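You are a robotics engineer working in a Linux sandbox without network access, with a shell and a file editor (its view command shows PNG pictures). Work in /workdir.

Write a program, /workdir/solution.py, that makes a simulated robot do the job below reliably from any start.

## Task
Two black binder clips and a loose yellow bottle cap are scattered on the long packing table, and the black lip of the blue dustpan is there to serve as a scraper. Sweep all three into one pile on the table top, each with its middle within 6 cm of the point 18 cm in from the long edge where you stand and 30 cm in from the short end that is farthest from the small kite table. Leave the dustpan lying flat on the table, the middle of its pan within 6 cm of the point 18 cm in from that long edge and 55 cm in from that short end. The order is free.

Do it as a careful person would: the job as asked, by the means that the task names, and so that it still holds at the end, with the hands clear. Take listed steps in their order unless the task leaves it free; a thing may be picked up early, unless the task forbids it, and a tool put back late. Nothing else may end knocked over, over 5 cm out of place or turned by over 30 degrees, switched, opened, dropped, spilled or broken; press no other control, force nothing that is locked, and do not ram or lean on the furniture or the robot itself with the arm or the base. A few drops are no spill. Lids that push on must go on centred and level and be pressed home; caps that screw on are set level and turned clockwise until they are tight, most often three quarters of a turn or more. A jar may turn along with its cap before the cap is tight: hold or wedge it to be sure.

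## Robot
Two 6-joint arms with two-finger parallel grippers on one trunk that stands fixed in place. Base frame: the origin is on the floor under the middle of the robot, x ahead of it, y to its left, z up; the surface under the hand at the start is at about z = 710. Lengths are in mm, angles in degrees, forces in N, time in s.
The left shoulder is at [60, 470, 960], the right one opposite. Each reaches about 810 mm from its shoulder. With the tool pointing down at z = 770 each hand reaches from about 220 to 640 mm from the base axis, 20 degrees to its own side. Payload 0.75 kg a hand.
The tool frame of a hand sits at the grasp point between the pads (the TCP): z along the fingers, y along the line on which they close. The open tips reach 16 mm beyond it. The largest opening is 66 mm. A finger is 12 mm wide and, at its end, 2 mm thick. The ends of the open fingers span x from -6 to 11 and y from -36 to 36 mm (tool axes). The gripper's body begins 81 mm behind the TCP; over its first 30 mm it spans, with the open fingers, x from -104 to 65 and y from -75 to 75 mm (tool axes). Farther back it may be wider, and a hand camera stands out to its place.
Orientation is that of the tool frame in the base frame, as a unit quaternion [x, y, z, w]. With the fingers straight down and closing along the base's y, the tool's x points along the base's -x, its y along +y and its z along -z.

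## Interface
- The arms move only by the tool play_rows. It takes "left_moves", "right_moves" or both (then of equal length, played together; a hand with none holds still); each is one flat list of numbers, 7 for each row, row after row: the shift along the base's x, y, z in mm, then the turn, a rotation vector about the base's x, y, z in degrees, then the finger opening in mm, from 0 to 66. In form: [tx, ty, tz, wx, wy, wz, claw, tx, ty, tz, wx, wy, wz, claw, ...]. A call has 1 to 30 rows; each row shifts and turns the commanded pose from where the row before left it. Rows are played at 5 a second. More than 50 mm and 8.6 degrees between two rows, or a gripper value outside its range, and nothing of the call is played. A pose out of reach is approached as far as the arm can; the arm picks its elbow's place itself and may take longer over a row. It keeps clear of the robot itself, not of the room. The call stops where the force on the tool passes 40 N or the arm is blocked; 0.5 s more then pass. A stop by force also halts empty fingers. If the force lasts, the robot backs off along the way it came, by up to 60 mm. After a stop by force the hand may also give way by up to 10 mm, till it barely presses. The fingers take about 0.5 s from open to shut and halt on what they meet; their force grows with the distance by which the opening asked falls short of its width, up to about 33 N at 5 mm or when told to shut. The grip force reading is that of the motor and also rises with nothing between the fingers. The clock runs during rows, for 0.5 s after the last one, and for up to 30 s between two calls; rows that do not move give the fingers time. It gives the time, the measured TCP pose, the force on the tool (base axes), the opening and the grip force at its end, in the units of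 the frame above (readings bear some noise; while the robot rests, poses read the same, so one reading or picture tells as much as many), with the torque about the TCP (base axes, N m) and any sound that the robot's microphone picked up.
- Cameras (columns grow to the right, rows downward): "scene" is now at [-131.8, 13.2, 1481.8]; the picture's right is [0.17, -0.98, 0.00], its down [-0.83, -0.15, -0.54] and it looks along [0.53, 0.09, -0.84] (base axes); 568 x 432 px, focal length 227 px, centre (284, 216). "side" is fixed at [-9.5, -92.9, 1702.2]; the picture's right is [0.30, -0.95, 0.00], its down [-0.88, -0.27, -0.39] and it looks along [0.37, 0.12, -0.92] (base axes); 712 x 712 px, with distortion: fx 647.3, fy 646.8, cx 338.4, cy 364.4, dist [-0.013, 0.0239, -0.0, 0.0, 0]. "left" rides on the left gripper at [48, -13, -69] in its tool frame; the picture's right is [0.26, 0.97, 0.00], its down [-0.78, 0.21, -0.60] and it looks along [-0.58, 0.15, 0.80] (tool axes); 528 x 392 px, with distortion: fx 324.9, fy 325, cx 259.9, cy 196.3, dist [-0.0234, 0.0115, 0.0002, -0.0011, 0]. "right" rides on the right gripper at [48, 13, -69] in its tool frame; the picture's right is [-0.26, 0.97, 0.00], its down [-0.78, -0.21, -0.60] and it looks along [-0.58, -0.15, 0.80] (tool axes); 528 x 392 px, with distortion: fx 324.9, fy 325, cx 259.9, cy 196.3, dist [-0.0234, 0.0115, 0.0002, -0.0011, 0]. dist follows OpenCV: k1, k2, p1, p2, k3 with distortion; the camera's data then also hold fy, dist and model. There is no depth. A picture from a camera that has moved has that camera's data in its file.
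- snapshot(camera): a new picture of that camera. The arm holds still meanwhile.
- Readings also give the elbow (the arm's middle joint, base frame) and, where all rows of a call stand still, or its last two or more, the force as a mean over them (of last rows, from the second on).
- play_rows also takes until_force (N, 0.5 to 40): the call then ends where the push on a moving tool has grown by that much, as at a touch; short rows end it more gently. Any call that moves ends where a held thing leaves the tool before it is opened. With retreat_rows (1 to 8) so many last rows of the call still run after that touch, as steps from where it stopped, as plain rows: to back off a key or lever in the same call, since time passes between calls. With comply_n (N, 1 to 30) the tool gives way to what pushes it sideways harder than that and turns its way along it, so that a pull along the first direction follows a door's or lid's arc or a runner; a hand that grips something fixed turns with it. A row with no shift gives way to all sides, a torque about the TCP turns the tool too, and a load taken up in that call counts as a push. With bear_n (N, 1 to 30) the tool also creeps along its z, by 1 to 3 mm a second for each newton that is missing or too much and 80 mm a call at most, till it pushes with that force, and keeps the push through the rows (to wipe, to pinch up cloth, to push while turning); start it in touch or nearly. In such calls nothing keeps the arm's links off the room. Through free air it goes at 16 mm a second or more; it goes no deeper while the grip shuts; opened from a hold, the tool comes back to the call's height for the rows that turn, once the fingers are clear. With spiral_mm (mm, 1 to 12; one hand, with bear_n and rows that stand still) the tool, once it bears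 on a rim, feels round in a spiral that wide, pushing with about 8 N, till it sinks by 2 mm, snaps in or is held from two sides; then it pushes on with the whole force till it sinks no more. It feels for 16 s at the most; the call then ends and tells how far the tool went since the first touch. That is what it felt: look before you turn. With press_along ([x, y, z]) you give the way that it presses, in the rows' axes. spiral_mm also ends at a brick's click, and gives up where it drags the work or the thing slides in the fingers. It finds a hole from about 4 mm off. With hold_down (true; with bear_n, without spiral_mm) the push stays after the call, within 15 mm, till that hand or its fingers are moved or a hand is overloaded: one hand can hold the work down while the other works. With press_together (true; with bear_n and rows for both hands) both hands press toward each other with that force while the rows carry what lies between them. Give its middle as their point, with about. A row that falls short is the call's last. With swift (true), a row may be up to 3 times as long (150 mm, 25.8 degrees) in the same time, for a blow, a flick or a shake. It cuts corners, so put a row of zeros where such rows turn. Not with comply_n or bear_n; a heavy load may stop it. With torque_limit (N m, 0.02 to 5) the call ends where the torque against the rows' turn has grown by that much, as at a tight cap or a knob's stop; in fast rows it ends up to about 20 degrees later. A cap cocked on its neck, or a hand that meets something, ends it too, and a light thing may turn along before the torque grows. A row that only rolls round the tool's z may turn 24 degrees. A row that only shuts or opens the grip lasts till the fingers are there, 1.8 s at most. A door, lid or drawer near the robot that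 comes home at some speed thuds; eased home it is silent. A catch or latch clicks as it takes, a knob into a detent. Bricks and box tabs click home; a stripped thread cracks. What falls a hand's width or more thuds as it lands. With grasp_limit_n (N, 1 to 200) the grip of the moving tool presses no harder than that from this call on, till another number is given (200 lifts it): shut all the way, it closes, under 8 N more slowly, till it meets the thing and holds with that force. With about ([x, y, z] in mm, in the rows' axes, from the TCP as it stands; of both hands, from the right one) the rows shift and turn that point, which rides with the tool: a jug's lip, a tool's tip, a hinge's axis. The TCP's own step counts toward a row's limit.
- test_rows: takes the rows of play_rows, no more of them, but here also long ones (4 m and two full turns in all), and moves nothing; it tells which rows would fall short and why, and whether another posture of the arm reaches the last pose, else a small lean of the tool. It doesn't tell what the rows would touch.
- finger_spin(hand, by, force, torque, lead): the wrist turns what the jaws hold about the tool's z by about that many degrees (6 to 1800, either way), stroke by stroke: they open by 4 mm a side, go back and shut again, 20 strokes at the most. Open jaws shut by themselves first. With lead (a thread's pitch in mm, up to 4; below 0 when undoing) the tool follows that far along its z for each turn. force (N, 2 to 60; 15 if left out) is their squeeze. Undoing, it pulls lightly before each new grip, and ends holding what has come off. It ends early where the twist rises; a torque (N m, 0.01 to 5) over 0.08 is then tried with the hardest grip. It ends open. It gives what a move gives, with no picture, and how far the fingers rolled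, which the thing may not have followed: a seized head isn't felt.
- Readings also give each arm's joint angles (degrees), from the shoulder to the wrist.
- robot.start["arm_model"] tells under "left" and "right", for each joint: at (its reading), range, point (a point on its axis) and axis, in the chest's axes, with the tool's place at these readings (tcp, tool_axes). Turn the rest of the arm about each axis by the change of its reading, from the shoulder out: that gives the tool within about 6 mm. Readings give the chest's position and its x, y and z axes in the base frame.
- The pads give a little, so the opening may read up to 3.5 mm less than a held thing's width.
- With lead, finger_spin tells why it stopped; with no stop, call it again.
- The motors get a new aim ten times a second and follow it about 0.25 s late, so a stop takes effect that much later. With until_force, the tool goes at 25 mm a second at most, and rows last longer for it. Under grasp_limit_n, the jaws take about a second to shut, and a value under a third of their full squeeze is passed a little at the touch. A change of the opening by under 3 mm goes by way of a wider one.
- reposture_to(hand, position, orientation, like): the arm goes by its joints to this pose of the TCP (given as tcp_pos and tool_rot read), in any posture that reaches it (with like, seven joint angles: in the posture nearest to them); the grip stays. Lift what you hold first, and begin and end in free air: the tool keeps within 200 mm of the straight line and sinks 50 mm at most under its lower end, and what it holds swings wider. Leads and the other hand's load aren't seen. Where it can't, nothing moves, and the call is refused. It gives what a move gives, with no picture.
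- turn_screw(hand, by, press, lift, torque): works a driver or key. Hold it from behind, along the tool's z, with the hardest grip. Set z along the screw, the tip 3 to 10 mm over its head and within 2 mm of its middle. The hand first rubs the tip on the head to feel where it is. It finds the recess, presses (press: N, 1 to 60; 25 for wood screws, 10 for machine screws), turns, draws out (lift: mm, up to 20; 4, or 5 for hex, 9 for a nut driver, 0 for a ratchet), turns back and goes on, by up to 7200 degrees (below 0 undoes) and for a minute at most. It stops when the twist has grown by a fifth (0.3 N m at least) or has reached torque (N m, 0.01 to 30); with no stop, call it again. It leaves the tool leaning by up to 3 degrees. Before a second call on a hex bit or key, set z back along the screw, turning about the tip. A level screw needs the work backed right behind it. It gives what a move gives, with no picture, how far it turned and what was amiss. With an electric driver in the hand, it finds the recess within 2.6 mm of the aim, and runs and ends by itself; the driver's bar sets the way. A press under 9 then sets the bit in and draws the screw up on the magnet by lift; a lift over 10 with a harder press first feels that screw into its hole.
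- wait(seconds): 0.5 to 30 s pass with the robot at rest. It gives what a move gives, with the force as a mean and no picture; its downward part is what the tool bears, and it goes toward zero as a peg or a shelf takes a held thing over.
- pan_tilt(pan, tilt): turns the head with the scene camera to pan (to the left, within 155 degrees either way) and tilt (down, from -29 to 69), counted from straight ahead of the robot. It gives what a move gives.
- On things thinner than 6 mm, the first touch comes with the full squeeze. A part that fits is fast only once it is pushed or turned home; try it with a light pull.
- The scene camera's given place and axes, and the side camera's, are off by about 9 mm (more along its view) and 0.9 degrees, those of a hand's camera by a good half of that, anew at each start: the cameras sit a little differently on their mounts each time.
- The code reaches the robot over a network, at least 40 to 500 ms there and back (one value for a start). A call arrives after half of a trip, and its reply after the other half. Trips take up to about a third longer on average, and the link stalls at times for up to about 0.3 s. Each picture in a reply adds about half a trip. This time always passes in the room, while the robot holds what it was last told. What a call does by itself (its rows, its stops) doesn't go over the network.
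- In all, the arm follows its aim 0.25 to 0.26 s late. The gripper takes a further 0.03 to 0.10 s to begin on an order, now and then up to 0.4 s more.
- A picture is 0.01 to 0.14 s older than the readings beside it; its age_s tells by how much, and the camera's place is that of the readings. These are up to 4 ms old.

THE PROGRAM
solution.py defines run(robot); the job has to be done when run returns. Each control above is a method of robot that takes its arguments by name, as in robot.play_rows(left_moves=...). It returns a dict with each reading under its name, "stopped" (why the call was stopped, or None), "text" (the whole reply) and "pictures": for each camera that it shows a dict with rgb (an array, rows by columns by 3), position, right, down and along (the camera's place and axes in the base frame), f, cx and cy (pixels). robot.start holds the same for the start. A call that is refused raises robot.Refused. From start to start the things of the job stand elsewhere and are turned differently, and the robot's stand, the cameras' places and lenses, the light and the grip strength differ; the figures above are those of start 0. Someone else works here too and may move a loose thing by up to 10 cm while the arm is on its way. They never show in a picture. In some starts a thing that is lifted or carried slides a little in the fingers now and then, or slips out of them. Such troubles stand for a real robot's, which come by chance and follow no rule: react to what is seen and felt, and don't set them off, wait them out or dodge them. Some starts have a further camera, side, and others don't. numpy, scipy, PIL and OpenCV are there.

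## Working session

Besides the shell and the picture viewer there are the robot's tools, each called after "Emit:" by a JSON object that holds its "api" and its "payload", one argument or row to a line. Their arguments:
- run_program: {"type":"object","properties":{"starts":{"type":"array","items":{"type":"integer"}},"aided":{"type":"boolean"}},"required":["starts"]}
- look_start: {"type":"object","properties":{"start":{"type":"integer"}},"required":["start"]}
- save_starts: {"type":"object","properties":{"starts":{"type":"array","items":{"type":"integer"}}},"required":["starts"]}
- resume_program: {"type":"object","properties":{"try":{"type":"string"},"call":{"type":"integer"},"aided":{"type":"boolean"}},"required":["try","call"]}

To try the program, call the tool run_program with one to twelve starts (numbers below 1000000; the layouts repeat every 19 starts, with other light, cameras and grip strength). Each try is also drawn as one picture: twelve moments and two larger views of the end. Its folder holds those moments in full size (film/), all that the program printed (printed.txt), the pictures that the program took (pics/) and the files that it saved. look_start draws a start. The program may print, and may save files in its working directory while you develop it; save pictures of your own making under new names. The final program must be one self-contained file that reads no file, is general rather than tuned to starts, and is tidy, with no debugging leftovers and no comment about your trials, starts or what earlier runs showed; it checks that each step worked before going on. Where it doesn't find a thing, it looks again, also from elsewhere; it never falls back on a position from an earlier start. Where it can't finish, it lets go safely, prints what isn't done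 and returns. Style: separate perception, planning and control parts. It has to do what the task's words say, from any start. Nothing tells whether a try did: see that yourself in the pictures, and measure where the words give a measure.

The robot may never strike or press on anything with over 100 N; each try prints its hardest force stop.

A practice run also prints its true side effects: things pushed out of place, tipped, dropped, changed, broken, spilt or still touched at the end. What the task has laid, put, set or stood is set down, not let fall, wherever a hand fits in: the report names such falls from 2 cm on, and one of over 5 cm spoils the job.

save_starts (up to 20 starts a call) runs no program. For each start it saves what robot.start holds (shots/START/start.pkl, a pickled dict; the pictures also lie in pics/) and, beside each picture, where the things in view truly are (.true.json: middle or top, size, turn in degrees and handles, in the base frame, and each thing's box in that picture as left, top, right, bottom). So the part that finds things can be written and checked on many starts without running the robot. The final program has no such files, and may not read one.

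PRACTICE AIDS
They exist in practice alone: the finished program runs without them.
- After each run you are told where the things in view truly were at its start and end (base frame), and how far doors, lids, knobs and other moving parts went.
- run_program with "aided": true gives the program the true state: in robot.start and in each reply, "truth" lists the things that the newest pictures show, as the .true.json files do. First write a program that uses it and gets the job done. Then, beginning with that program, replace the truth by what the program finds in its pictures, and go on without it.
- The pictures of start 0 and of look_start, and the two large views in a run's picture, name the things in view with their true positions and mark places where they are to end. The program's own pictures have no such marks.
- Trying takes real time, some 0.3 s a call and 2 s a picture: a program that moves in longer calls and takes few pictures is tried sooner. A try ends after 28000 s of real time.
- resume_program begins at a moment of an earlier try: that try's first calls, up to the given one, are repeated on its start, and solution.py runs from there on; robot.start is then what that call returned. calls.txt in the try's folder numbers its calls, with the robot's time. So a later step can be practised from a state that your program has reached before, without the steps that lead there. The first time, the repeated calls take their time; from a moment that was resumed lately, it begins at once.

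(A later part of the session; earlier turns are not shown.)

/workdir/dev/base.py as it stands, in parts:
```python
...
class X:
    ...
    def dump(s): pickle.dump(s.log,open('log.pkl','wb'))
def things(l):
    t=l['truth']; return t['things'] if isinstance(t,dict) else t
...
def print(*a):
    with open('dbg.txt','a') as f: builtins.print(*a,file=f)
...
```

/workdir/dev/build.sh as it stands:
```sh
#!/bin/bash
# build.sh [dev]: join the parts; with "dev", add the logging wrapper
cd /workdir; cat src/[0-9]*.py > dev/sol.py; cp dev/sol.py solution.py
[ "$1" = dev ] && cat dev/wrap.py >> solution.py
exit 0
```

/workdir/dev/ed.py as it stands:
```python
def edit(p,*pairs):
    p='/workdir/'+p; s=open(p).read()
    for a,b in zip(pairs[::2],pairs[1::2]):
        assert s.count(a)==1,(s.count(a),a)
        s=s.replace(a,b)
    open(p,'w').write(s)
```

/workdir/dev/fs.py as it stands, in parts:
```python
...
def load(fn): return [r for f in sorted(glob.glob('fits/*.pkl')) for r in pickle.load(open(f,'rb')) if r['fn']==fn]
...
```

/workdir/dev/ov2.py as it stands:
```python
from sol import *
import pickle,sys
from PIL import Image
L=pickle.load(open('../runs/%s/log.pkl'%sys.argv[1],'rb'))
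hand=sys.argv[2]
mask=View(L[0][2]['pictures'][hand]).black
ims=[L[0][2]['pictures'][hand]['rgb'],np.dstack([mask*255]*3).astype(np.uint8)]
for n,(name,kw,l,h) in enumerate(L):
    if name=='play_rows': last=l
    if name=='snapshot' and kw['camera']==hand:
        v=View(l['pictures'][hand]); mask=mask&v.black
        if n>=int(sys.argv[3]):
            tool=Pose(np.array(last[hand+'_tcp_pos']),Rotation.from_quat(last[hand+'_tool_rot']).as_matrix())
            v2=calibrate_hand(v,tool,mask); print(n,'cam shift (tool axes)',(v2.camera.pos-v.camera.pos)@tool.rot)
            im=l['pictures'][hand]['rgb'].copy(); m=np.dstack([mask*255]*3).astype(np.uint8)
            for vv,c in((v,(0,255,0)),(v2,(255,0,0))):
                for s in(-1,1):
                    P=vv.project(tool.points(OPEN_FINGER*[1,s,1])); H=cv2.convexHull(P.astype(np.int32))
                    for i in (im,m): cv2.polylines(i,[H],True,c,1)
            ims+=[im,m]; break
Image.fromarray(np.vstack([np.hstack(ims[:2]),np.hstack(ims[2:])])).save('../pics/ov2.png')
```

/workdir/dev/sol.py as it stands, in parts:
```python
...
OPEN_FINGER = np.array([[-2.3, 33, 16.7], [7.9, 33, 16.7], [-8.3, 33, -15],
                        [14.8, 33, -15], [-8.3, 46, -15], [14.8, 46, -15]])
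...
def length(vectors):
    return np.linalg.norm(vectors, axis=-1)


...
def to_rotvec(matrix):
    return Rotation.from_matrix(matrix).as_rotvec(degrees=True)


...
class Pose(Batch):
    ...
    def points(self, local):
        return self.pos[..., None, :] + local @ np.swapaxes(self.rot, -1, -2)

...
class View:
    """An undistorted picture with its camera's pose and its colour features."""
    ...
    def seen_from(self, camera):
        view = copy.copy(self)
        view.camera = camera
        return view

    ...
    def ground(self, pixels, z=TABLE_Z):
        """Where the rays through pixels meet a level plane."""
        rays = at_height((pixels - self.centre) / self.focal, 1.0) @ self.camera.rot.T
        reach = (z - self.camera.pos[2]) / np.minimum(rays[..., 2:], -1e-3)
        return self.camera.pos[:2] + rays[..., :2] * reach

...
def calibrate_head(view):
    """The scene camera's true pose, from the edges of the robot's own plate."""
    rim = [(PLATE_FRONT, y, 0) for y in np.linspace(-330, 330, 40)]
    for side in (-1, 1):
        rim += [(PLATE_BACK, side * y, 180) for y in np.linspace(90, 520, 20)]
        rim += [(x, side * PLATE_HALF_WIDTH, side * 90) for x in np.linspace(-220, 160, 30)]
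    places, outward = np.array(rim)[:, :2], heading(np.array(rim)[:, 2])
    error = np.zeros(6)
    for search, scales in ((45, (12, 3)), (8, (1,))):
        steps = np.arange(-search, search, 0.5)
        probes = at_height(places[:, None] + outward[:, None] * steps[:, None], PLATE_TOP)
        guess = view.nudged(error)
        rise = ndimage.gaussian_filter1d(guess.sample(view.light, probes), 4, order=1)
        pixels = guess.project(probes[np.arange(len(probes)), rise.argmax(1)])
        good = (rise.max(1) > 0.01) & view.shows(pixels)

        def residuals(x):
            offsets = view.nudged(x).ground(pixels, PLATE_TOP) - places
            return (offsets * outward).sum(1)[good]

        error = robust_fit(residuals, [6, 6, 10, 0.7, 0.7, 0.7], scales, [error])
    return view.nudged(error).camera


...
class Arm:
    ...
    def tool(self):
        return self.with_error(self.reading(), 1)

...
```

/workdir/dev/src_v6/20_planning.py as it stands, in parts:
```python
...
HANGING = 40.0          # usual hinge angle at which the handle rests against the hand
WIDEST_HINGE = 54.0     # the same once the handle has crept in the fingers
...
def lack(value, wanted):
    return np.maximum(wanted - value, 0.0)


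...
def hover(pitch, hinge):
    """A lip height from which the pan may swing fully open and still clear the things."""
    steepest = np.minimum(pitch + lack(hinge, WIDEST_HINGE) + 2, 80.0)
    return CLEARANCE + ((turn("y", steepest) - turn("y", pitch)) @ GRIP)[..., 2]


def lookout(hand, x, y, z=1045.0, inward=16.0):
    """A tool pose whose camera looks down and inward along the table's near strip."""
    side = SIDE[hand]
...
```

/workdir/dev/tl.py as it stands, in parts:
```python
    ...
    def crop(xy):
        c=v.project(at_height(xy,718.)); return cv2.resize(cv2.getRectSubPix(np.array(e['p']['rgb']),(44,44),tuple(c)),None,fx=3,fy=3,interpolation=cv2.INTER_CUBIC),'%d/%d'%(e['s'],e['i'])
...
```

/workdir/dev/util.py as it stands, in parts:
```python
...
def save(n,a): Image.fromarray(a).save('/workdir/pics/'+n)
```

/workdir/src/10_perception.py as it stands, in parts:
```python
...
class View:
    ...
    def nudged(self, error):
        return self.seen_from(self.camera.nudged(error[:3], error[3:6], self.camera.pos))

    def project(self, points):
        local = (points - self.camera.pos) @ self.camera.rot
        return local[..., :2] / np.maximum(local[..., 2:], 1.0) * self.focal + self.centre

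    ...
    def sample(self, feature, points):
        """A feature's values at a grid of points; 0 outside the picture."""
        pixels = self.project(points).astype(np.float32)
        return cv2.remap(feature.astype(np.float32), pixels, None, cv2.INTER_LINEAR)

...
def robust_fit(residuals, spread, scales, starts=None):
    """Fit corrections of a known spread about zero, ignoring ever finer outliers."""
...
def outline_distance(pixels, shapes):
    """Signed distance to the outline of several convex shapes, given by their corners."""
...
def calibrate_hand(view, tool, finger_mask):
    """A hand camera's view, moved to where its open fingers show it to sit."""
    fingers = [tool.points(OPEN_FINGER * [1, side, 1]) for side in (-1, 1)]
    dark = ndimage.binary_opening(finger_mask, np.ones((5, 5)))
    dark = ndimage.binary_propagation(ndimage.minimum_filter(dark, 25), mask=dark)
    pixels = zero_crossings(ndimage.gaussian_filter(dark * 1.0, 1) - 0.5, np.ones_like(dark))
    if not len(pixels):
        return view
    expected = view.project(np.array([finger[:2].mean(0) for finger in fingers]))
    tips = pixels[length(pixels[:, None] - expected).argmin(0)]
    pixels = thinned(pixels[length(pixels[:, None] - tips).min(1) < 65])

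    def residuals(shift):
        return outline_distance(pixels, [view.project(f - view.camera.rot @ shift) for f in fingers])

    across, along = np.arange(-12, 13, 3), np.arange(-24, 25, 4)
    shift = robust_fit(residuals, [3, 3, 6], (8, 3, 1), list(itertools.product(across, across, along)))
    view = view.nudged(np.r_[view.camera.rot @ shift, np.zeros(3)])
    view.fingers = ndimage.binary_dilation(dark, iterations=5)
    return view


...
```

```bash
cd /workdir/dev && python3 - <<'E'
from ed import edit
edit('src/10_perception.py',
"""    def residuals(shift):
        return outline_distance(pixels, [view.project(f - view.camera.rot @ shift) for f in fingers])

    across, along = np.arange(-12, 13, 3), np.arange(-24, 25, 4)
    shift = robust_fit(residuals, [3, 3, 6], (8, 3, 1), list(itertools.product(across, across, along)))
    view = view.nudged(np.r_[view.camera.rot @ shift, np.zeros(3)])
""",
"""    axes = view.camera.rot

    def residuals(shift):
        return outline_distance(pixels, [view.project(f - axes @ shift) for f in fingers])

    starts = list(itertools.product(range(-12, 13, 3), range(-12, 13, 3), range(-32, 33, 4)))
    shift = robust_fit(residuals, [3, 3, 6], (8, 3, 1), starts)
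    view = view.nudged(np.r_[axes @ shift, np.zeros(3)])
""",
"""< 65])

    axes""","""< 65])
    axes""")
E
./build.sh dev; python3 hc.py | head -4; for a in "380001 76 92" "380016 80 96" "380017 34 48"; do set -- $a; echo == $1; awk -v a=$2 -v b=$3 '$1>=a && $1<=b' ../runs/026_start$1/dbg.txt | cut -c1-200; done
```

```text
285 mean [-0.02737097  0.61537439  0.53597356] sd [2.98437256 3.09638249 6.60244194] min [ -7.65267338  -8.72205368 -29.77097544] max [ 6.71201755  9.12662625 24.66161346] time [0.08652252 0.1587813 ]
iou [0.359 0.911 0.926 0.966]
015_start100 left [-5.   5.8 13.6] 0.93 [-4.8  4.8 14.7] 0.94
016_start1910 left [ -0.1   1.2 -15. ] 0.97 [ -0.2   1.2 -15.1] 0.97
== 380001
 79 163.8 SEEN cap(358,7):32 clip(384,39):27 clip(246,58):111
 79 163.8 SWEEP left drag (184,105)->(324,81) yaw 170 pitch 47 skew 0 bank 0 score 203 exp (358,7) (384,39) (336,43)
 80 168.9     l 20 tcp(370,80,968) op21 F23
 81 168.9   hold (-7.9,0.9,1.6) (0.7,-0.1,-0.1) hinge 41.6
 82 171.0     l 3 tcp(349,78,936) op21 F21
 83 173.1     l 6 tcp(318,74,907) op21 F19
 84 175.1     l 6 tcp(386,62,903) op21 F19
 85 177.2     l 6 tcp(458,53,903) op21 F23
 86 178.5     l 2 tcp(440,59,903) op21 F25
 87 180.7     l 7 tcp(438,53,968) op21 F11
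 88 180.7   hold (2.3,0.2,-1.2) (0.2,-0.0,0.1) hinge 40.9
 89 183.4     l 6 tcp(444,194,958) op21 F20
 90 183.4   hold (-1.4,-5.4,0.9) (2.5,-0.4,3.1) hinge 40.1
 90 183.4 SEEN cap(358,8):31 clip(347,52):15 clip(383,40):26
 90 183.4 LAY left lip (387,-324) yaw -75 lean 24 slide (0)
 91 191.3     l 30 tcp(371,-39,894) op21 F21
 92 192.7     l 3 tcp(342,-116,892) op21 F29
== 380016
 80 172.2     l 2 tcp(511,246,880) op22 F26
 81 174.5     l 8 tcp(517,247,962) op22 F12
 82 174.5   hold (-1.6,-0.6,1.1) (-0.0,0.6,0.4) hinge 39.9
 82 174.5 SEEN cap(340,68):24 clip(507,33):165 clip(357,101):13
 82 174.5 SWEEP left drag (563,-63)->(368,-14) yaw -14 pitch 31 skew 0 bank 5 score 113 exp (340,68) (366,69) (357,101)
 83 180.8     l 13 tcp(405,-4,947) op22 F33
 84 180.8   hold (6.8,-0.8,-2.7) (2.4,-0.5,0.7) hinge 38.8
 85 182.7     l 4 tcp(397,-4,901) op22 F34
 86 184.4     l 5 tcp(401,-5,879) op22 F27
 87 186.8     l 8 tcp(304,23,872) op22 F24
 88 189.1     l 8 tcp(206,42,872) op21 F19
 89 190.2     l 2 tcp(223,36,875) op22 F17
 90 192.6     l 9 tcp(228,39,944) op21 F12
 91 192.6   hold (4.6,0.6,-2.6) (1.0,-0.3,-0.6) hinge 41.8
 92 194.6     l 4 tcp(322,37,964) op21 F25
 93 194.6   hold (-1.8,-1.7,1.3) (-0.5,0.1,0.1) hinge 41.1
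 93 194.6 SEEN cap(302,73):51 clip(367,66):27 clip(342,111):23
 93 194.6 LAY left lip (383,-307) yaw -75 lean 24 slide (0)
 94 199.6     l 11 tcp(330,-99,898) op21 F26
 95 199.6   hold (-1.1,3.0,6.2) (0.4,-1.6,1.1) hinge 40.2
 96 202.8     l 10 tcp(329,-97,790) op22 F6
== 380017
 34  49.9     r 2 tcp(440,-79,962) op22 F28
 35  49.9   hold (1.0,0.4,-0.2) (-0.1,0.5,0.8) hinge 39.0
 36  49.9 SEEN clip(322,137):28 clip(346,327):195 cap(219,24):135
 36  49.9 SWEEP right drag (171,-8)->(275,-14) yaw 176 pitch 47 skew 0 bank 0 score 97 exp (322,137) (346,327) (309,19)
 37  58.7     r 20 tcp(362,-15,981) op21 F29
 38  58.7   hold (-8.1,-2.2,5.9) (-0.8,0.0,-0.7) hinge 40.5
 39  60.3     r 4 tcp(340,-16,944) op21 F29
 40  61.9     r 5 tcp(305,-8,919) op21 F23
 41  63.5     r 5 tcp(359,-10,914) op21 F23
 42  65.0     r 5 tcp(413,-20,913) op21 F27
 43  66.0     r 2 tcp(393,-19,912) op21 F30
 44  68.2     r 7 tcp(390,-15,975) op21 F31
 45  68.2   hold (-0.8,0.0,4.0) (0.2,-0.0,-0.6) hinge 33.5
 46  70.2     r 6 tcp(486,-121,974) op21 F31
 47  70.2   hold (1.7,-0.4,-4.7) (-0.2,0.0,-0.2) hinge 39.1
 47  70.2 SEEN cap(312,23):116 clip(322,137):28 clip(345,327):196
 47  70.2 SWEEP right push (352,-6)->(335,99) yaw 99 pitch 39 skew 0 bank 0 score 139 exp (297,114) (322,137) (345,327)
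 48  76.0     r 13 tcp(388,-162,966) op21 F21
```

```bash
cd /workdir/dev && for s in 380007 380016 380008; do echo == $s; grep -v '^ *[0-9]* *[0-9.]*     [lr] ' ../runs/026_start$s/dbg.txt | grep -v ' hold (' | cut -c1-170; done
```

```text
== 380007
  5   9.7 TABLE pile (353.8,89.5) yaw 0.30
  6   9.7 SEEN cap(272,-20):136 clip(432,307):230 clip(435,37):96
  6   9.7 PICK right lean 8 slide 35 pan lip (305,-452) yaw -92.9
  9  21.0   over (2.8,-2.4,1.0) (0.0,3.7,-3.1)
 16  34.5 SEEN cap(272,-20):137 clip(432,307):230 clip(435,38):96
 16  34.5 SWEEP right drag (486,-53)->(363,8) yaw -15 pitch 39 skew 11 bank 0 score 96 exp (272,-20) (432,307) (359,70)
 27  54.9 SEEN cap(272,-21):137 clip(432,307):230 clip(360,73):17
 27  54.9 LAY right lip (355,-279) yaw -90 lean 8 slide (0)
 36  81.1 SEEN cap(272,-20):137 clip(432,307):230 clip(360,72):18
 36  81.1 PICK left lean 24 slide 0 pan lip (360,-270) yaw -92.0
 39  87.5   over (-1.7,4.3,-5.4) (2.2,-2.1,-1.8)
 46 100.1 SEEN cap(271,-20):137 clip(432,307):231 clip(360,73):17
 46 100.1 SWEEP left drag (267,-85)->(343,17) yaw -126 pitch 31 skew 0 bank 0 score 142 exp (339,70) (432,307) (360,73)
 57 119.5 SEEN cap(344,70):21 clip(432,307):231 clip(367,77):18
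 57 119.5 SWEEP left push (500,340)->(444,88) yaw -113 pitch 47 skew -11 bank 5 score 68 exp (344,70) (375,104) (367,77)
 66 138.3 SEEN cap(334,59):36 clip(363,53):37 clip(379,109):32
 66 138.3 SWEEP left drag (353,-19)->(363,50) yaw -98 pitch 39 skew 0 bank 0 score 102 exp (339,90) (366,71) (379,109)
 77 155.1 SEEN cap(338,88):16 clip(368,84):15 clip(380,138):54
 77 155.1 SWEEP left push (450,183)->(434,104) yaw -101 pitch 47 skew 0 bank 5 score 66 exp (338,88) (368,84) (372,104)
 88 170.4 SEEN cap(337,88):17 clip(370,51):41 clip(373,104):23
 88 170.4 SWEEP left drag (396,-13)->(368,54) yaw -67 pitch 47 skew 0 bank 0 score 99 exp (337,88) (361,71) (373,104)
 99 187.2 SEEN cap(336,88):17 clip(364,76):16 clip(368,131):43
 99 187.2 LAY left lip (386,-306) yaw -75 lean 24 slide (0)
108 207.0 SEEN cap(337,88):17 clip(364,76):16 clip(368,132):44
108 207.0 PICK right lean 8 slide 0 pan lip (393,-309) yaw -76.5
111 216.4   over (2.6,-4.1,1.0) (-0.3,3.7,-2.7)
118 229.7 SEEN cap(337,88):17 clip(364,76):16 clip(368,132):44
118 229.7 SWEEP right drag (450,186)->(424,111) yaw 71 pitch 31 skew 0 bank 5 score 43 exp (337,88) (364,76) (360,108)
129 251.9 SEEN cap(337,89):16 clip(361,50):40 clip(363,102):16
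129 251.9 SWEEP right push (372,-7)->(360,57) yaw 100 pitch 39 skew 0 bank 0 score 100 exp (337,89) (357,70) (363,102)
138 265.6 SEEN cap(329,91):24 clip(357,74):15 clip(360,127):38
138 265.6 SWEEP right drag (431,195)->(420,123) yaw 81 pitch 31 skew 0 bank 5 score 22 exp (329,91) (357,74) (357,109)
149 284.2 SEEN cap(330,92):24 clip(360,103):15 clip(367,50):41
149 284.2 SWEEP right push (377,-17)->(335,34) yaw 129 pitch 39 skew 0 bank 0 score 89 exp (330,92) (360,103) (353,67)
158 299.9 SEEN cap(324,95):29 clip(353,122):32 clip(350,70):20
158 299.9 LAY right lip (237,-161) yaw -180 lean 8 slide (0)
167 317.9 SEEN cap(324,94):29 clip(350,70):20 clip(354,122):32
167 317.9 PRINT The clips and the cap are in the pile, and the dustpan lies at its place.
167 317.9 END  pan middle (9,1)
== 380016
  5   9.2 TABLE pile (351.1,89.4) yaw 0.20
  6   9.2 SEEN cap(272,-21):135 clip(507,100):156 clip(258,323):251
  6   9.2 PICK right lean 8 slide 35 pan lip (310,-222) yaw 89.5
  9  20.4   over (-1.3,1.4,-1.1) (0.2,0.9,-4.5)
 16  31.8 SEEN cap(272,-21):135 clip(507,100):156 clip(259,324):251
 16  31.8 LAY right lip (352,-279) yaw -90 lean 8 slide (0)
 26  63.7 SEEN cap(272,-21):135 clip(507,100):156 clip(259,323):251
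 26  63.7 PICK left lean 24 slide 0 pan lip (355,-271) yaw -90.5
 29  71.8   over (1.7,7.3,0.0) (-0.8,-0.5,-0.3)
 38  84.5 SEEN cap(272,-21):135 clip(507,100):156 clip(259,323):251
 38  84.5 SWEEP left drag (186,304)->(327,274) yaw 179 pitch 39 skew 11 bank 0 score 56 exp (272,-21) (507,100) (348,310)
 50 108.3 SEEN cap(272,-21):135 clip(358,305):215 clip(508,101):156
 50 108.3 SWEEP left drag (268,-86)->(345,21) yaw -125 pitch 31 skew 0 bank 0 score 142 exp (341,75) (358,305) (508,101)
 61 129.1 SEEN cap(342,70):21 clip(358,305):215 clip(508,101):157
 61 129.1 SWEEP left drag (420,372)->(412,126) yaw 88 pitch 47 skew 0 bank 5 score 124 exp (342,70) (352,109) (508,101)
 73 156.1 SEEN cap(340,68):24 clip(357,102):14 clip(507,97):156
 73 156.1 SWEEP left push (518,155)->(501,65) yaw -89 pitch 39 skew 11 bank 0 score -78 exp (340,68) (357,102) (501,52)
 82 174.5 SEEN cap(340,68):24 clip(507,33):165 clip(357,101):13
 82 174.5 SWEEP left drag (563,-63)->(368,-14) yaw -14 pitch 31 skew 0 bank 5 score 113 exp (340,68) (366,69) (357,101)
 93 194.6 SEEN cap(302,73):51 clip(367,66):27 clip(342,111):23
 93 194.6 LAY left lip (383,-307) yaw -75 lean 24 slide (0)
102 212.4 SEEN cap(302,73):51 clip(366,66):27 clip(342,111):23
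102 212.4 PICK right lean 8 slide 0 pan lip (392,-305) yaw -75.1
105 219.8   over (0.9,2.9,-1.2) (-0.1,-0.8,-4.5)
112 230.6 SEEN cap(302,73):51 clip(341,111):23 clip(367,66):27
112 230.6 SWEEP right push (268,38)->(309,38) yaw 0 pitch 55 skew 0 bank 0 score 65 exp (330,74) (341,111) (367,66)
123 244.9 SEEN cap(338,60):32 clip(392,65):47 clip(347,114):24
123 244.9 SWEEP right push (369,-31)->(322,24) yaw 130 pitch 39 skew 0 bank 0 score 77 exp (335,63) (374,86) (347,114)
132 259.4 SEEN cap(336,61):32 clip(348,113):23 clip(378,93):27
132 259.4 LAY right lip (234,-161) yaw -180 lean 8 slide (0)
141 275.4 SEEN cap(336,61):32 clip(348,113):23 clip(379,94):27
141 275.4 PRINT The clips and the cap are in the pile, and the dustpan lies at its place.
141 275.4 END  pan middle (6,0)
== 380008
  5   9.7 TABLE pile (401.7,89.1) yaw 0.27
  6   9.7 SEEN cap(322,-21):135 clip(558,-75):226 clip(329,339):260
  6   9.7 PICK right lean 0 slide 0 pan lip (569,-329) yaw -3.5
  9  22.2   over (-3.9,0.9,0.0) (1.7,1.7,-4.1)
 16  36.0 SEEN cap(322,-21):136 clip(558,-74):226 clip(329,339):260
 16  36.0 SWEEP right drag (588,-178)->(407,-89) yaw -26 pitch 39 skew 0 bank 0 score 48 exp (322,-21) (424,-8) (329,339)
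 27  59.3 SEEN cap(322,-21):135 clip(329,339):260 clip(421,-12):103
 27  59.3 SWEEP right push (388,-71)->(383,63) yaw 92 pitch 47 skew 0 bank 0 score 140 exp (318,81) (329,339) (418,77)
 36  78.7 SEEN cap(319,77):83 clip(329,339):259 clip(406,79):10
 36  78.7 LAY right lip (462,-263) yaw -60 lean 8 slide (0)
 45 106.5 SEEN cap(319,77):83 clip(329,339):260 clip(406,79):10
 45 106.5 PICK left lean 24 slide 0 pan lip (463,-265) yaw -61.4
 48 111.8   over (-1.5,1.5,0.1) (0.4,-1.2,-3.6)
 55 123.8 SEEN cap(319,77):83 clip(329,339):259 clip(405,79):11
 55 123.8 SWEEP left drag (314,405)->(379,120) yaw 113 pitch 55 skew 11 bank 0 score 259 exp (324,63) (396,108) (405,79)
 66 147.7 SEEN cap(320,77):83 clip(410,69):22 clip(386,120):34
 66 147.7 SWEEP left drag (276,62)->(345,86) yaw -160 pitch 47 skew 0 bank 0 score 119 exp (375,97) (410,69) (386,120)
 78 172.8 SEEN cap(377,97):26 clip(392,124):36 clip(410,69):22
 78 172.8 SWEEP left push (355,169)->(394,122) yaw -50 pitch 55 skew 0 bank 0 score 90 exp (385,87) (402,112) (410,69)
 80 178.4 PRINT Trying again: the dustpan has slid in the fingers
 81 178.4 SEEN cap(377,97):26 clip(409,69):20 clip(392,125):36
 81 178.4 LAY left lip (462,-231) yaw -60 lean 24 slide (0)
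 83 184.9 PRINT Trying again: a thing is not where it was seen
 84 184.9 SEEN cap(523,-206):318 clip(554,-214):338 clip(546,-182):306
 84 184.9 LAY left lip (371,-215) yaw -90 lean 8 slide (0)
 93 207.6 SEEN cap(526,-216):329 clip(553,-192):319 clip(555,-224):348
 93 207.6 PICK right lean -8 slide 0 pan lip (378,-219) yaw -90.6
 96 220.1   over (1.6,-1.1,-0.7) (0.8,2.0,-3.1)
105 236.9 SEEN cap(527,-215):329 clip(553,-192):319 clip(555,-224):348
105 236.9 SWEEP right drag (625,-204)->(531,-231) yaw 16 pitch 39 skew 0 bank 0 score -124 exp (492,-225) (503,-206) (512,-236)
116 259.6 SEEN cap(477,-228):326 clip(505,-240):345 clip(495,-205):308
116 259.6 LAY right lip (371,85) yaw 90 lean 8 slide (0)
125 284.1 SEEN cap(477,-228):325 clip(504,-241):345 clip(494,-204):307
125 284.1 PICK right lean 8 slide 0 pan lip (376,77) yaw 88.4
128 293.9   over (-0.4,-5.3,-0.6) (0.8,2.9,-3.7)
137 309.1 SEEN cap(477,-228):325 clip(503,-240):344 clip(492,-204):306
137 309.1 SWEEP right push (444,-319)->(333,40) yaw 107 pitch 47 skew 0 bank 0 score 369 exp (382,77) (406,76) (406,76)
146 331.6 SEEN cap(368,76):36 clip(405,74):15 clip(419,103):22
146 331.6 LAY right lip (462,-263) yaw -60 lean 8 slide (0)
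155 355.6 SEEN cap(368,76):36 clip(419,103):22 clip(405,74):15
155 355.6 PRINT The clips and the cap are in the pile, and the dustpan lies at its place.
155 355.6 END  pan middle (0,2)
```

```bash
cd /workdir/dev && awk '$1>=66 && $1<=94' ../runs/026_start380008/dbg.txt | cut -c1-200; cat seq.py; python3 hc.py | awk '$NF<0.9'
```

```text
 66 147.7   hold (0.1,-0.7,-3.6) (-0.0,0.1,-0.1) hinge 43.9
 66 147.7 SEEN cap(320,77):83 clip(410,69):22 clip(386,120):34
 66 147.7 SWEEP left drag (276,62)->(345,86) yaw -160 pitch 47 skew 0 bank 0 score 119 exp (375,97) (410,69) (386,120)
 67 155.5     l 30 tcp(421,129,967) op22 F27
 68 159.6     l 16 tcp(409,110,972) op22 F7
 69 159.6   hold (3.8,2.8,-6.3) (-1.1,-0.4,-0.8) hinge 50.2
 70 161.6     l 2 tcp(402,103,958) op22 F13
 71 163.4     l 5 tcp(401,107,924) op22 F25
 72 165.0     l 3 tcp(436,115,923) op22 F24
 73 166.5     l 3 tcp(473,130,923) op22 F27
 74 167.8     l 2 tcp(452,127,923) op22 F29
 75 169.9     l 6 tcp(452,120,973) op22 F14
 76 169.9   hold (1.5,-0.1,-1.4) (-0.3,-0.1,0.2) hinge 48.9
 77 172.8     l 7 tcp(522,282,966) op22 F26
 78 172.8   hold (-4.5,-1.7,0.8) (-0.5,-0.2,0.5) hinge 42.4
 78 172.8 SEEN cap(377,97):26 clip(392,124):36 clip(410,69):22
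 78 172.8 SWEEP left push (355,169)->(394,122) yaw -50 pitch 55 skew 0 bank 0 score 90 exp (385,87) (402,112) (410,69)
 79 178.4     l 19 tcp(301,251,988) op22 F15
 80 178.4   hold (-8.0,-3.1,5.2) (-1.1,1.3,1.3) hinge 59.8
 80 178.4 PRINT Trying again: the dustpan has slid in the fingers
 81 178.4   hold (-2.2,-0.1,3.3) (-0.5,0.5,-0.2) hinge 59.8
 81 178.4 SEEN cap(377,97):26 clip(409,69):20 clip(392,125):36
 81 178.4 LAY left lip (462,-231) yaw -60 lean 24 slide (0)
 82 184.9     l 13 tcp(397,-85,923) op22 F34
 83 184.9   hold (8.6,-1.7,0.9) (0.2,-0.3,-1.7) hinge 66.7
 83 184.9 PRINT Trying again: a thing is not where it was seen
 84 184.9   hold (1.0,-0.1,-1.2) (-0.1,0.1,-0.1) hinge 66.7
 84 184.9 SEEN cap(523,-206):318 clip(554,-214):338 clip(546,-182):306
 84 184.9 LAY left lip (371,-215) yaw -90 lean 8 slide (0)
 85 194.2     l 5 tcp(378,-62,933) op22 F34
 86 194.2   hold (-2.2,-1.1,-9.6) (-0.0,-2.2,0.9) hinge 72.5
 87 197.4     l 8 tcp(382,-12,860) op22 F4
 88 199.9     l 8 tcp(381,25,773) op22 F3
 89 201.0     l 1 tcp(382,25,769) op22 F12
 90 202.9     l 3 tcp(381,26,764) op66 F7
 93 207.6 SEEN cap(526,-216):329 clip(553,-192):319 clip(555,-224):348
 93 207.6 PICK right lean -8 slide 0 pan lip (378,-219) yaw -90.6
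# seq.py RUN [first last]: scene pictures of a run as top views
from sol import *
from data import mont
import pickle,sys,glob
L=pickle.load(open('/workdir/runs/'+sys.argv[1]+'/log.pkl','rb')); a,b=map(int,sys.argv[2:4]) if len(sys.argv)>2 else (0,9999)
S=[(i,l['pictures']['scene']) for i,(n,kw,l,h) in enumerate(L) if n=='snapshot' and kw['camera']=='scene']
cam=calibrate_head(View(S[0][1])); ims=[];lab=[]
for i,p in S:
    if a<=i<=b:
        v=View(p).seen_from(cam); o=np.dstack([v.top_view(p['rgb'][...,k]) for k in range(3)]); w=v.top_view(v.warmth)
        o=np.clip(o*200/np.percentile(o[100:300,300:500,0],80),0,255); o[...,2]+=np.clip((0.95-w)*200,0,50)*(o[...,0]>120); o=np.clip(o,0,255).astype(np.uint8).copy()
        for t in find_litter(v): cv2.circle(o,np.round((t.xy-MAP_ORIGIN)/2).astype(int)[::-1].tolist(),14,(0,255,0))
        ims.append(o[::-1,::-1][40:320,60:510]); lab.append(i)
mont(ims[:20],4,labels=lab)
285 mean [-0.02737097  0.61537439  0.53597356] sd [2.98437256 3.09638249 6.60244194] min [ -7.65267338  -8.72205368 -29.77097544] max [ 6.71201755  9.12662625 24.66161346] time [0.0841175  0.15447387]
017_start1914 right [-2.   2.9 -9.1] 0.87 [-1.9  2.7 -9. ] 0.87
018_start3814 right [-4.4  1.4 -2.1] 0.8 [  2.3   5.3 -29.8] 0.36
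```

```bash
cd /workdir/dev && cat > crop.py <<'E'
from sol import *
import pickle,sys
from PIL import Image
L=pickle.load(open('/workdir/runs/'+sys.argv[1]+'/log.pkl','rb'))
S=[(i,l['pictures']['scene']) for i,(n,kw,l,h) in enumerate(L) if n=='snapshot' and kw['camera']=='scene']
ims=[]
for i,p in S:
    if str(i) in sys.argv[2:]:
        im=cv2.resize(p['rgb'][30:220,130:410],None,fx=2.2,fy=2.2,interpolation=cv2.INTER_CUBIC); cv2.putText(im,str(i),(5,20),0,0.7,(0,255,0),2); ims.append(im)
while len(ims)%2: ims.append(ims[0]*0)
Image.fromarray(np.vstack([np.hstack(ims[k:k+2]) for k in range(0,len(ims),2)])).save('../pics/crop.png')
E
python3 crop.py 026_start380008 69 78 80 83 86 93; python3 ov2.py 018_start3814 right 7
```

```text
9 cam shift (tool axes) [ 12.50984761   5.62299656 -27.04040376]
```

View /workdir/pics/crop.png

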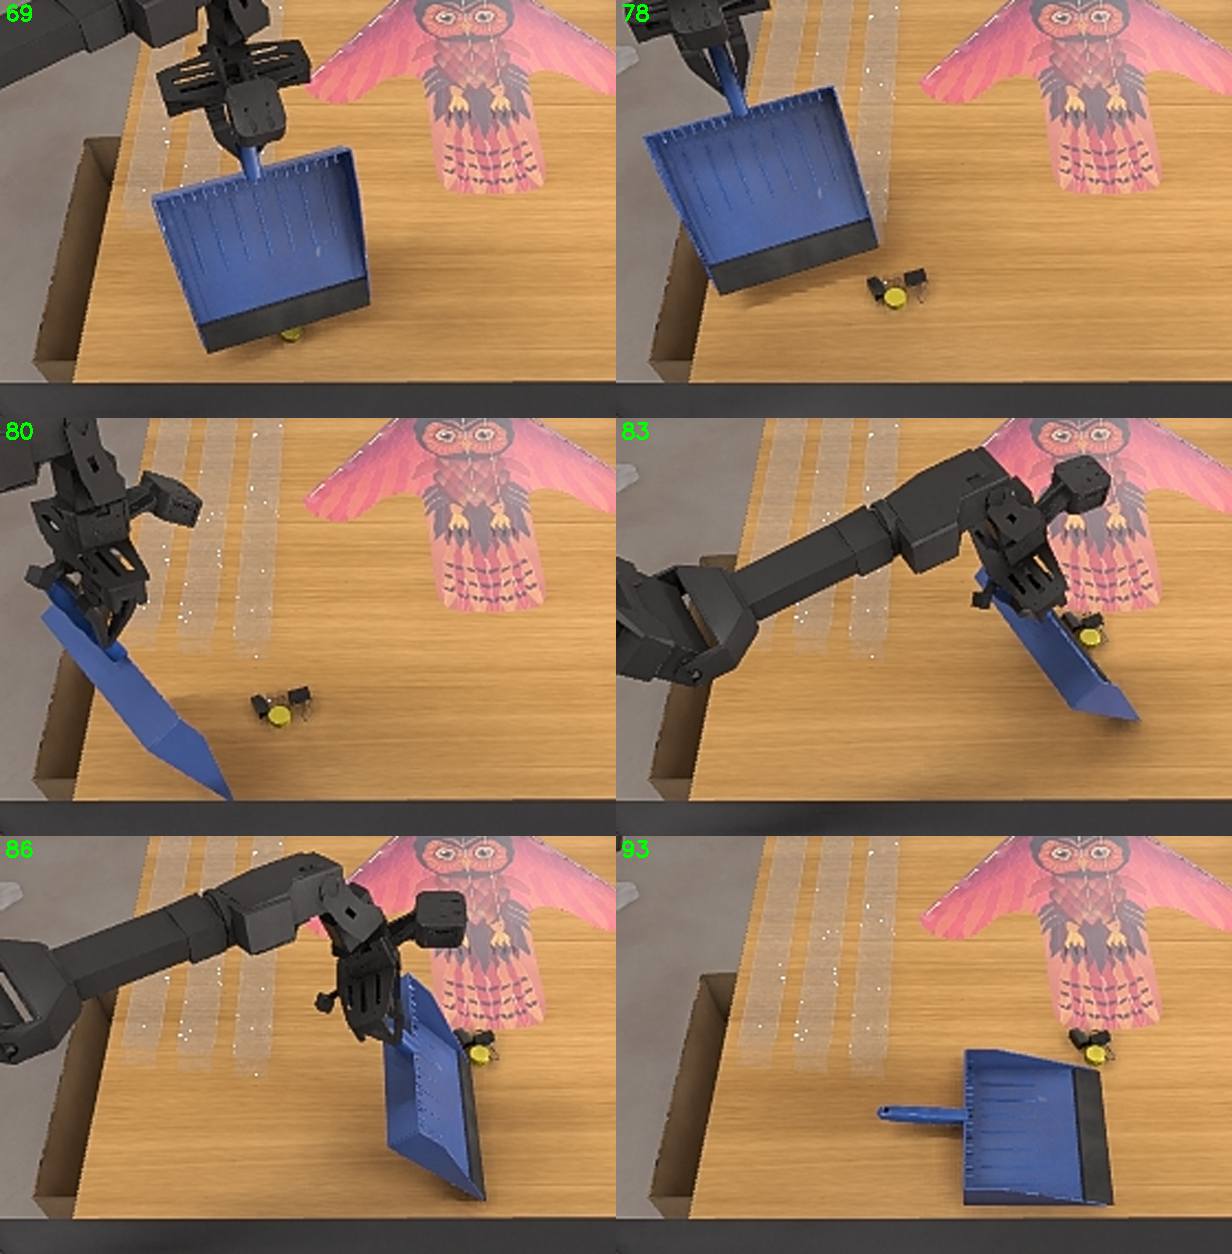

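View /workdir/pics/ov2.png

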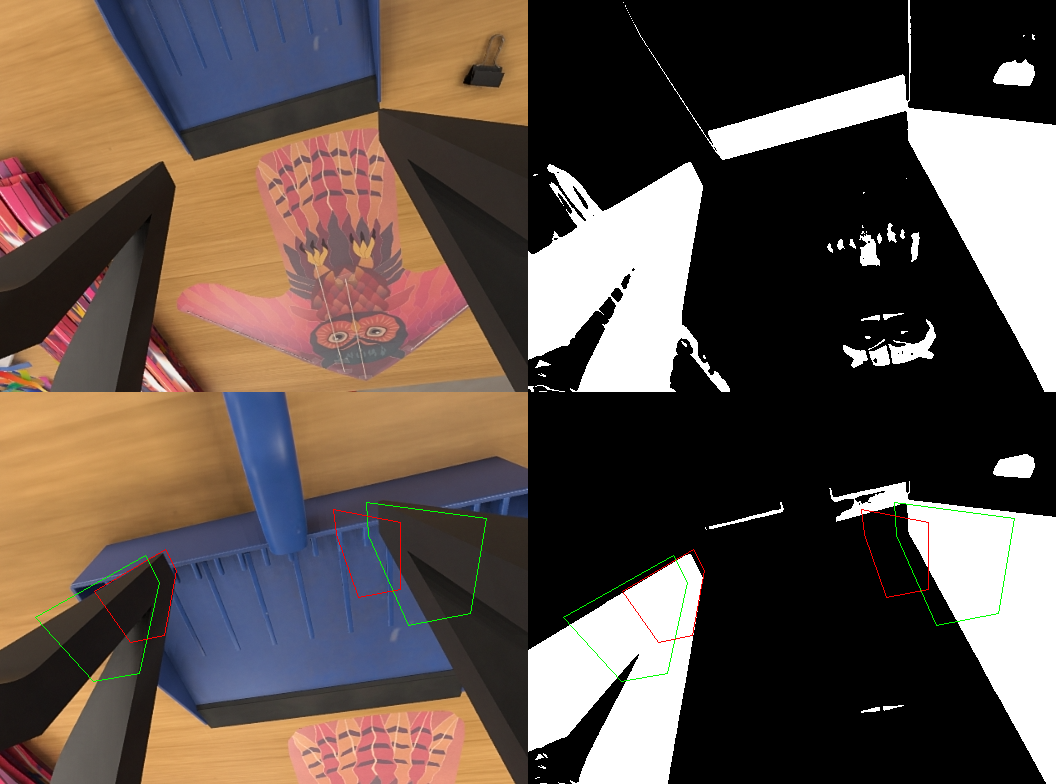

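```bash
cd /workdir/dev && python3 - <<'E'
from ed import edit
edit('src/10_perception.py',
"""    axes = view.camera.rot

    def residuals(shift):
        return outline_distance(pixels, [view.project(f - axes @ shift) for f in fingers])
""",
"""    axes, from_dark = view.camera.rot, ndimage.distance_transform_edt(~dark)

    def residuals(shift):
        return outline_distance(pixels, view.project(fingers - axes @ shift))

    def protrusion(shift):
        return view.sample(from_dark, fingers - axes @ shift).max()
""",
"""    starts = list(itertools.product(range(-12, 13, 3), range(-12, 13, 3), range(-32, 33, 4)))
    shift = robust_fit(residuals, [3, 3, 6], (8, 3, 1), starts)
""",
"""    shifts = itertools.product(range(-12, 13, 3), range(-12, 13, 3), range(-32, 33, 4))
    starts = [shift for shift in shifts if protrusion(shift) < 12] + [(0, 0, 0)]
    shift = robust_fit(residuals, [3, 3, 6], (8, 3, 1), starts)
""",
"""    fingers = [tool.points(OPEN_FINGER * [1, side, 1]) for side in (-1, 1)]
""","""    fingers = np.array([tool.points(OPEN_FINGER * [1, side, 1]) for side in (-1, 1)])
""",
"""    expected = view.project(np.array([finger[:2].mean(0) for finger in fingers]))
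    tips = pixels[length(pixels[:, None] - expected).argmin(0)]
""","""    tips = pixels[length(pixels[:, None] - view.project(fingers[:, :2].mean(1))).argmin(0)]
""")
edit('src/20_planning.py',
'''    """A lip height from which the pan may swing fully open and still clear the things."""
    steepest = np.minimum(pitch + lack(hinge, WIDEST_HINGE) + 2, 80.0)
''',
'''    """A lip height from which the pan may swing fully open and still clear the things.

    The more the handle has crept in the fingers, the farther it may yet swing.
    """
    swing = 2 + lack(hinge, WIDEST_HINGE) + 2 * lack(HANGING + 5, hinge)
    steepest = np.minimum(pitch + swing, 80.0)
''')
E
./build.sh dev; python3 hc.py; sed -n '/^def calibrate_hand/,/^# ---/p' ../src/10_perception.py
```

```text
285 mean [-0.0505432   0.60184179  0.63188229] sd [2.99200474 3.08438965 6.35540773] min [ -7.65267338  -8.72205364 -17.20096102] max [ 6.71201755  9.12662625 24.66161346] time [0.08755662 0.08174244]
iou [0.798 0.911 0.926 0.966]
015_start100 left [-5.   5.8 13.6] 0.93 [-4.8  4.8 14.7] 0.94
016_start1910 left [ -0.1   1.2 -15. ] 0.97 [ -0.2   1.2 -15.1] 0.97
017_start1914 right [-2.   2.9 -9.1] 0.87 [-1.9  2.7 -9. ] 0.87
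018_start3802 left [-1.7  4.8 12.1] 0.98 [-1.6  4.8 12.1] 0.97
018_start3814 right [-4.4  1.4 -2.1] 0.8 [-4.3  1.4 -2.4] 0.8
020_start5704 left [-9.5  4.2 -3.9] 0.44 [ 0.7  2.6 22.5] 0.98
020_start5704 right [-4.7  2.9 13.2] 0.97 [-4.8  3.  13.3] 0.97
020_start5714 right [ -1.4  -2.6 -14.9] 0.97 [ -1.4  -2.6 -14.9] 0.97
020_start5718 right [2.5 2.3 7.3] 0.92 [2.5 1.6 8. ] 0.93
022_start7606 left [  1.2  -6.5 -13.9] 0.95 [  1.3  -6.6 -13.7] 0.95
022_start7606 right [ 3.8 -0.5  3.6] 0.92 [ 3.6 -1.8  4.9] 0.92
022_start7611 left [ 6.4  2.3 12. ] 0.95 [ 6.4  2.4 12.3] 0.96
022_start7611 right [  1.7  -0.7 -14.4] 0.95 [  1.7  -0.7 -14.5] 0.95
022_start7612 right [-1.4  3.4 16. ] 0.93 [-1.5  3.4 16.1] 0.93
024_start9514 left [-6.7  1.3  1. ] 0.93 [-6.8  1.7 -0.3] 0.92
024_start9515 right [-5.2 -4.9 12.5] 0.94 [-5.3 -4.8 12.7] 0.95
026_start380002 left [ -0.   -0.4 -12.5] 0.98 [ -0.   -0.4 -12.6] 0.98
026_start380010 left [ -1.1  -3.4 -17.3] 0.96 [ -1.1  -3.4 -17.2] 0.96
026_start380010 right [-10.2   7.4  -8. ] 0.44 [ 1.2 -3.9 24.7] 0.97
def calibrate_hand(view, tool, finger_mask):
    """A hand camera's view, moved to where its open fingers show it to sit."""
    fingers = np.array([tool.points(OPEN_FINGER * [1, side, 1]) for side in (-1, 1)])
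    dark = ndimage.binary_opening(finger_mask, np.ones((5, 5)))
    dark = ndimage.binary_propagation(ndimage.minimum_filter(dark, 25), mask=dark)
    pixels = zero_crossings(ndimage.gaussian_filter(dark * 1.0, 1) - 0.5, np.ones_like(dark))
    if not len(pixels):
        return view
    tips = pixels[length(pixels[:, None] - view.project(fingers[:, :2].mean(1))).argmin(0)]
    pixels = thinned(pixels[length(pixels[:, None] - tips).min(1) < 65])
    axes, from_dark = view.camera.rot, ndimage.distance_transform_edt(~dark)

    def residuals(shift):
        return outline_distance(pixels, view.project(fingers - axes @ shift))

    def protrusion(shift):
        return view.sample(from_dark, fingers - axes @ shift).max()

    shifts = itertools.product(range(-12, 13, 3), range(-12, 13, 3), range(-32, 33, 4))
    starts = [shift for shift in shifts if protrusion(shift) < 12] + [(0, 0, 0)]
    shift = robust_fit(residuals, [3, 3, 6], (8, 3, 1), starts)
    view = view.nudged(np.r_[axes @ shift, np.zeros(3)])
    view.fingers = ndimage.binary_dilation(dark, iterations=5)
    return view


# ------------------------------------------------------------------- table ---
```

```bash
cd /workdir/dev && cat > hd.py <<'E'
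from sol import *
import pickle,glob,os
from multiprocessing import Pool
def one(d):
    L=pickle.load(open(d+'/log.pkl','rb'))
    p=next(l['pictures']['scene'] for n,kw,l,h in L if n=='snapshot' and kw['camera']=='scene')
    v=View(p); c=calibrate_head(v); e=np.r_[(c.pos-v.camera.pos)@c.rot,to_rotvec(c.rot@v.camera.rot.T)]
    rng=np.random.default_rng(abs(hash(d))%1000); out=[]
    for k in range(4):
        x=np.r_[c.rot@np.r_[rng.normal(0,9,2),rng.choice([-1,1])*rng.uniform(25,50)],rng.normal(0,0.9,3)]
        c2=calibrate_head(v.seen_from(c).nudged(x))
        P=np.array([[400,100,710.],[350,-300,710]]); px=v.seen_from(c).project(P)
        out.append((length(v.seen_from(c2).ground(px)-P[:,:2]).max(),length(x[:3]),length(x[3:])))
    return e,out
if __name__=='__main__':
    with Pool(2) as p: R=p.map(one,sorted(d for d in glob.glob('../runs/02[2-6]*') if os.path.exists(d+'/log.pkl')))
    E=np.array([r[0] for r in R]); print(len(E),E.std(0).round(1),np.abs(E).max(0).round(1))
    O=np.array([r[1] for r in R]).reshape(-1,3); print(np.percentile(O[:,0],[50,90,99,100]).round(1)); print(O[np.argsort(-O[:,0])[:8]].round(1))
E
python3 hd.py
```

```text
48 [ 4.7  4.7 10.5  0.4  0.5  0.5] [11.3  9.9 28.6  0.9  1.1  1.3]
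[ 0.8  2.8 54.5 68.4]
[[68.4 32.1  3.1]
 [66.1 54.4  2.3]
 [53.4 29.2  1.3]
 [53.2 32.6  0.7]
 [52.8 40.4  1.7]
 [51.9 40.2  1.8]
 [49.8 44.7  1.8]
 [47.  45.5  2.1]]
```

```bash
cd /workdir/dev && cat > hd2.py <<'E'
from sol import *
import pickle,glob,os,sys
from multiprocessing import Pool
def grab(d):
    L=pickle.load(open(d+'/log.pkl','rb'))
    p=next(l['pictures']['scene'] for n,kw,l,h in L if n=='snapshot' and kw['camera']=='scene')
    import sol_old as O
    c=O.calibrate_head(O.View(p))
    return d,p,(c.pos,c.rot)
def one(a):
    i,(d,p,c)=a; c=Pose(*c); v=View(p); rng=np.random.default_rng(i); out=[]
    for sc in (0,1,1,1,1,2,2,2,2,3,3,3,3):
        loc=rng.normal(0,1,3)*[4.7,4.7,10.5]*sc
        x=np.r_[c.rot@loc,rng.normal(0,0.5,3)*sc]
        c2=calibrate_head(v.seen_from(c).nudged(x) if sc else v)
        P=np.array([[400,100,710.],[350,-300,710]]); px=v.seen_from(c).project(P)
        out.append((length(v.seen_from(c2).ground(px)-P[:,:2]).max(),sc,i,*loc,*x[3:]))
    return out
if __name__=='__main__':
    np.set_printoptions(suppress=True)
    with Pool(2) as p:
        if not os.path.exists('hd.pkl'): pickle.dump(p.map(grab,sorted(d for d in glob.glob('../runs/02[0-6]*') if os.path.exists(d+'/log.pkl'))),open('hd.pkl','wb'))
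        O=np.array(p.map(one,list(enumerate(pickle.load(open('hd.pkl','rb')))))).reshape(-1,9)
    for sc in (0,1,2,3):
        o=O[O[:,1]==sc]; print(sc,len(o),np.percentile(o[:,0],[50,90,99,100]).round(1),'bad',(o[:,0]>6).sum())
    print(O[np.argsort(-O[:,0])[:12]].round(1))
E
time python3 hd2.py
```

```text
0 60 [0.  0.1 0.1 0.1] bad 0
1 240 [0.4 0.8 1.8 2.8] bad 0
2 240 [ 0.6  1.7 60.2 67.2] bad 15
3 240 [  1.2  50.4  88.9 164.4] bad 55
[[164.4   3.   23.   32.   -2.  -18.3  -2.2  -5.8  -2. ]
 [107.7   3.   51.  -22.9  -3.2 -11.7   4.    2.8   0.3]
 [ 92.3   3.   18.   42.1   8.6 -24.4  -0.9  -0.7  -3.3]
 [ 83.6   3.   44.   28.3  12.5  30.1  -3.5   2.6   0.1]
 [ 78.5   3.    0.   22.3  18.6  20.   -3.3   0.1   1. ]
 [ 78.    3.   29.  -23.3 -25.5 -16.8   3.   -0.4   1. ]
 [ 76.3   3.   26.  -14.5  34.9  70.    0.3   0.1   0.2]
 [ 75.8   3.   25.   14.8   2.4 -23.7   4.2   0.7   2.9]
 [ 74.8   3.   16.   13.9  26.6  49.2  -3.1   2.1   1.2]
 [ 71.3   3.   31.   10.8  18.8  -8.5   2.6   3.    0.7]
 [ 70.3   3.    8.    4.1  27.3  -7.6   0.8   2.4   0.8]
 [ 68.    3.   40.   12.2 -14.    5.2  -2.3   0.4  -2.6]]
real	0m5.380s
user	0m9.203s
sys	0m0.787s
```

```bash
cd /workdir/dev && for opt in "((80, (25, 6)), (30, (8, 3)), (8, (1,)))" "((60, (25, 6)), (45, (12, 3)), (8, (1,)))" "((100, (30, 10, 3)), (8, (1,)))"; do cat ../src/[0-9]*.py | sed "s/((45, (12, 3)), (8, (1,)))/$opt/" > sol.py; echo "$opt"; python3 hd2.py | head -4; done; ./build.sh dev
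```

```text
((80, (25, 6)), (30, (8, 3)), (8, (1,)))
0 60 [0.1 0.3 0.5 0.5] bad 0
1 240 [0.4 0.9 1.9 3. ] bad 0
2 240 [0.6 1.3 2.1 2.4] bad 0
3 240 [  0.8   2.5  58.2 130.4] bad 11
((60, (25, 6)), (45, (12, 3)), (8, (1,)))
0 60 [0.1 0.2 0.4 0.4] bad 0
1 240 [0.4 0.9 1.8 3. ] bad 0
2 240 [ 0.6  1.4 43.1 54.5] bad 6
3 240 [  0.9   3.5  96.7 131. ] bad 18
((100, (30, 10, 3)), (8, (1,)))
0 60 [0.1 0.2 0.2 0.3] bad 0
1 240 [0.4 0.9 1.7 2.7] bad 0
2 240 [0.6 1.3 2.  2.4] bad 0
3 240 [  0.8   2.   53.2 107.6] bad 7
```

```bash
cd /workdir/dev && python3 - <<'E'
from ed import edit
edit('src/10_perception.py',"((45, (12, 3)), (8, (1,)))","((100, (30, 10, 3)), (8, (1,)))")
E
./build.sh dev; awk 'length>100' sol.py
```

```text
(no output)
```

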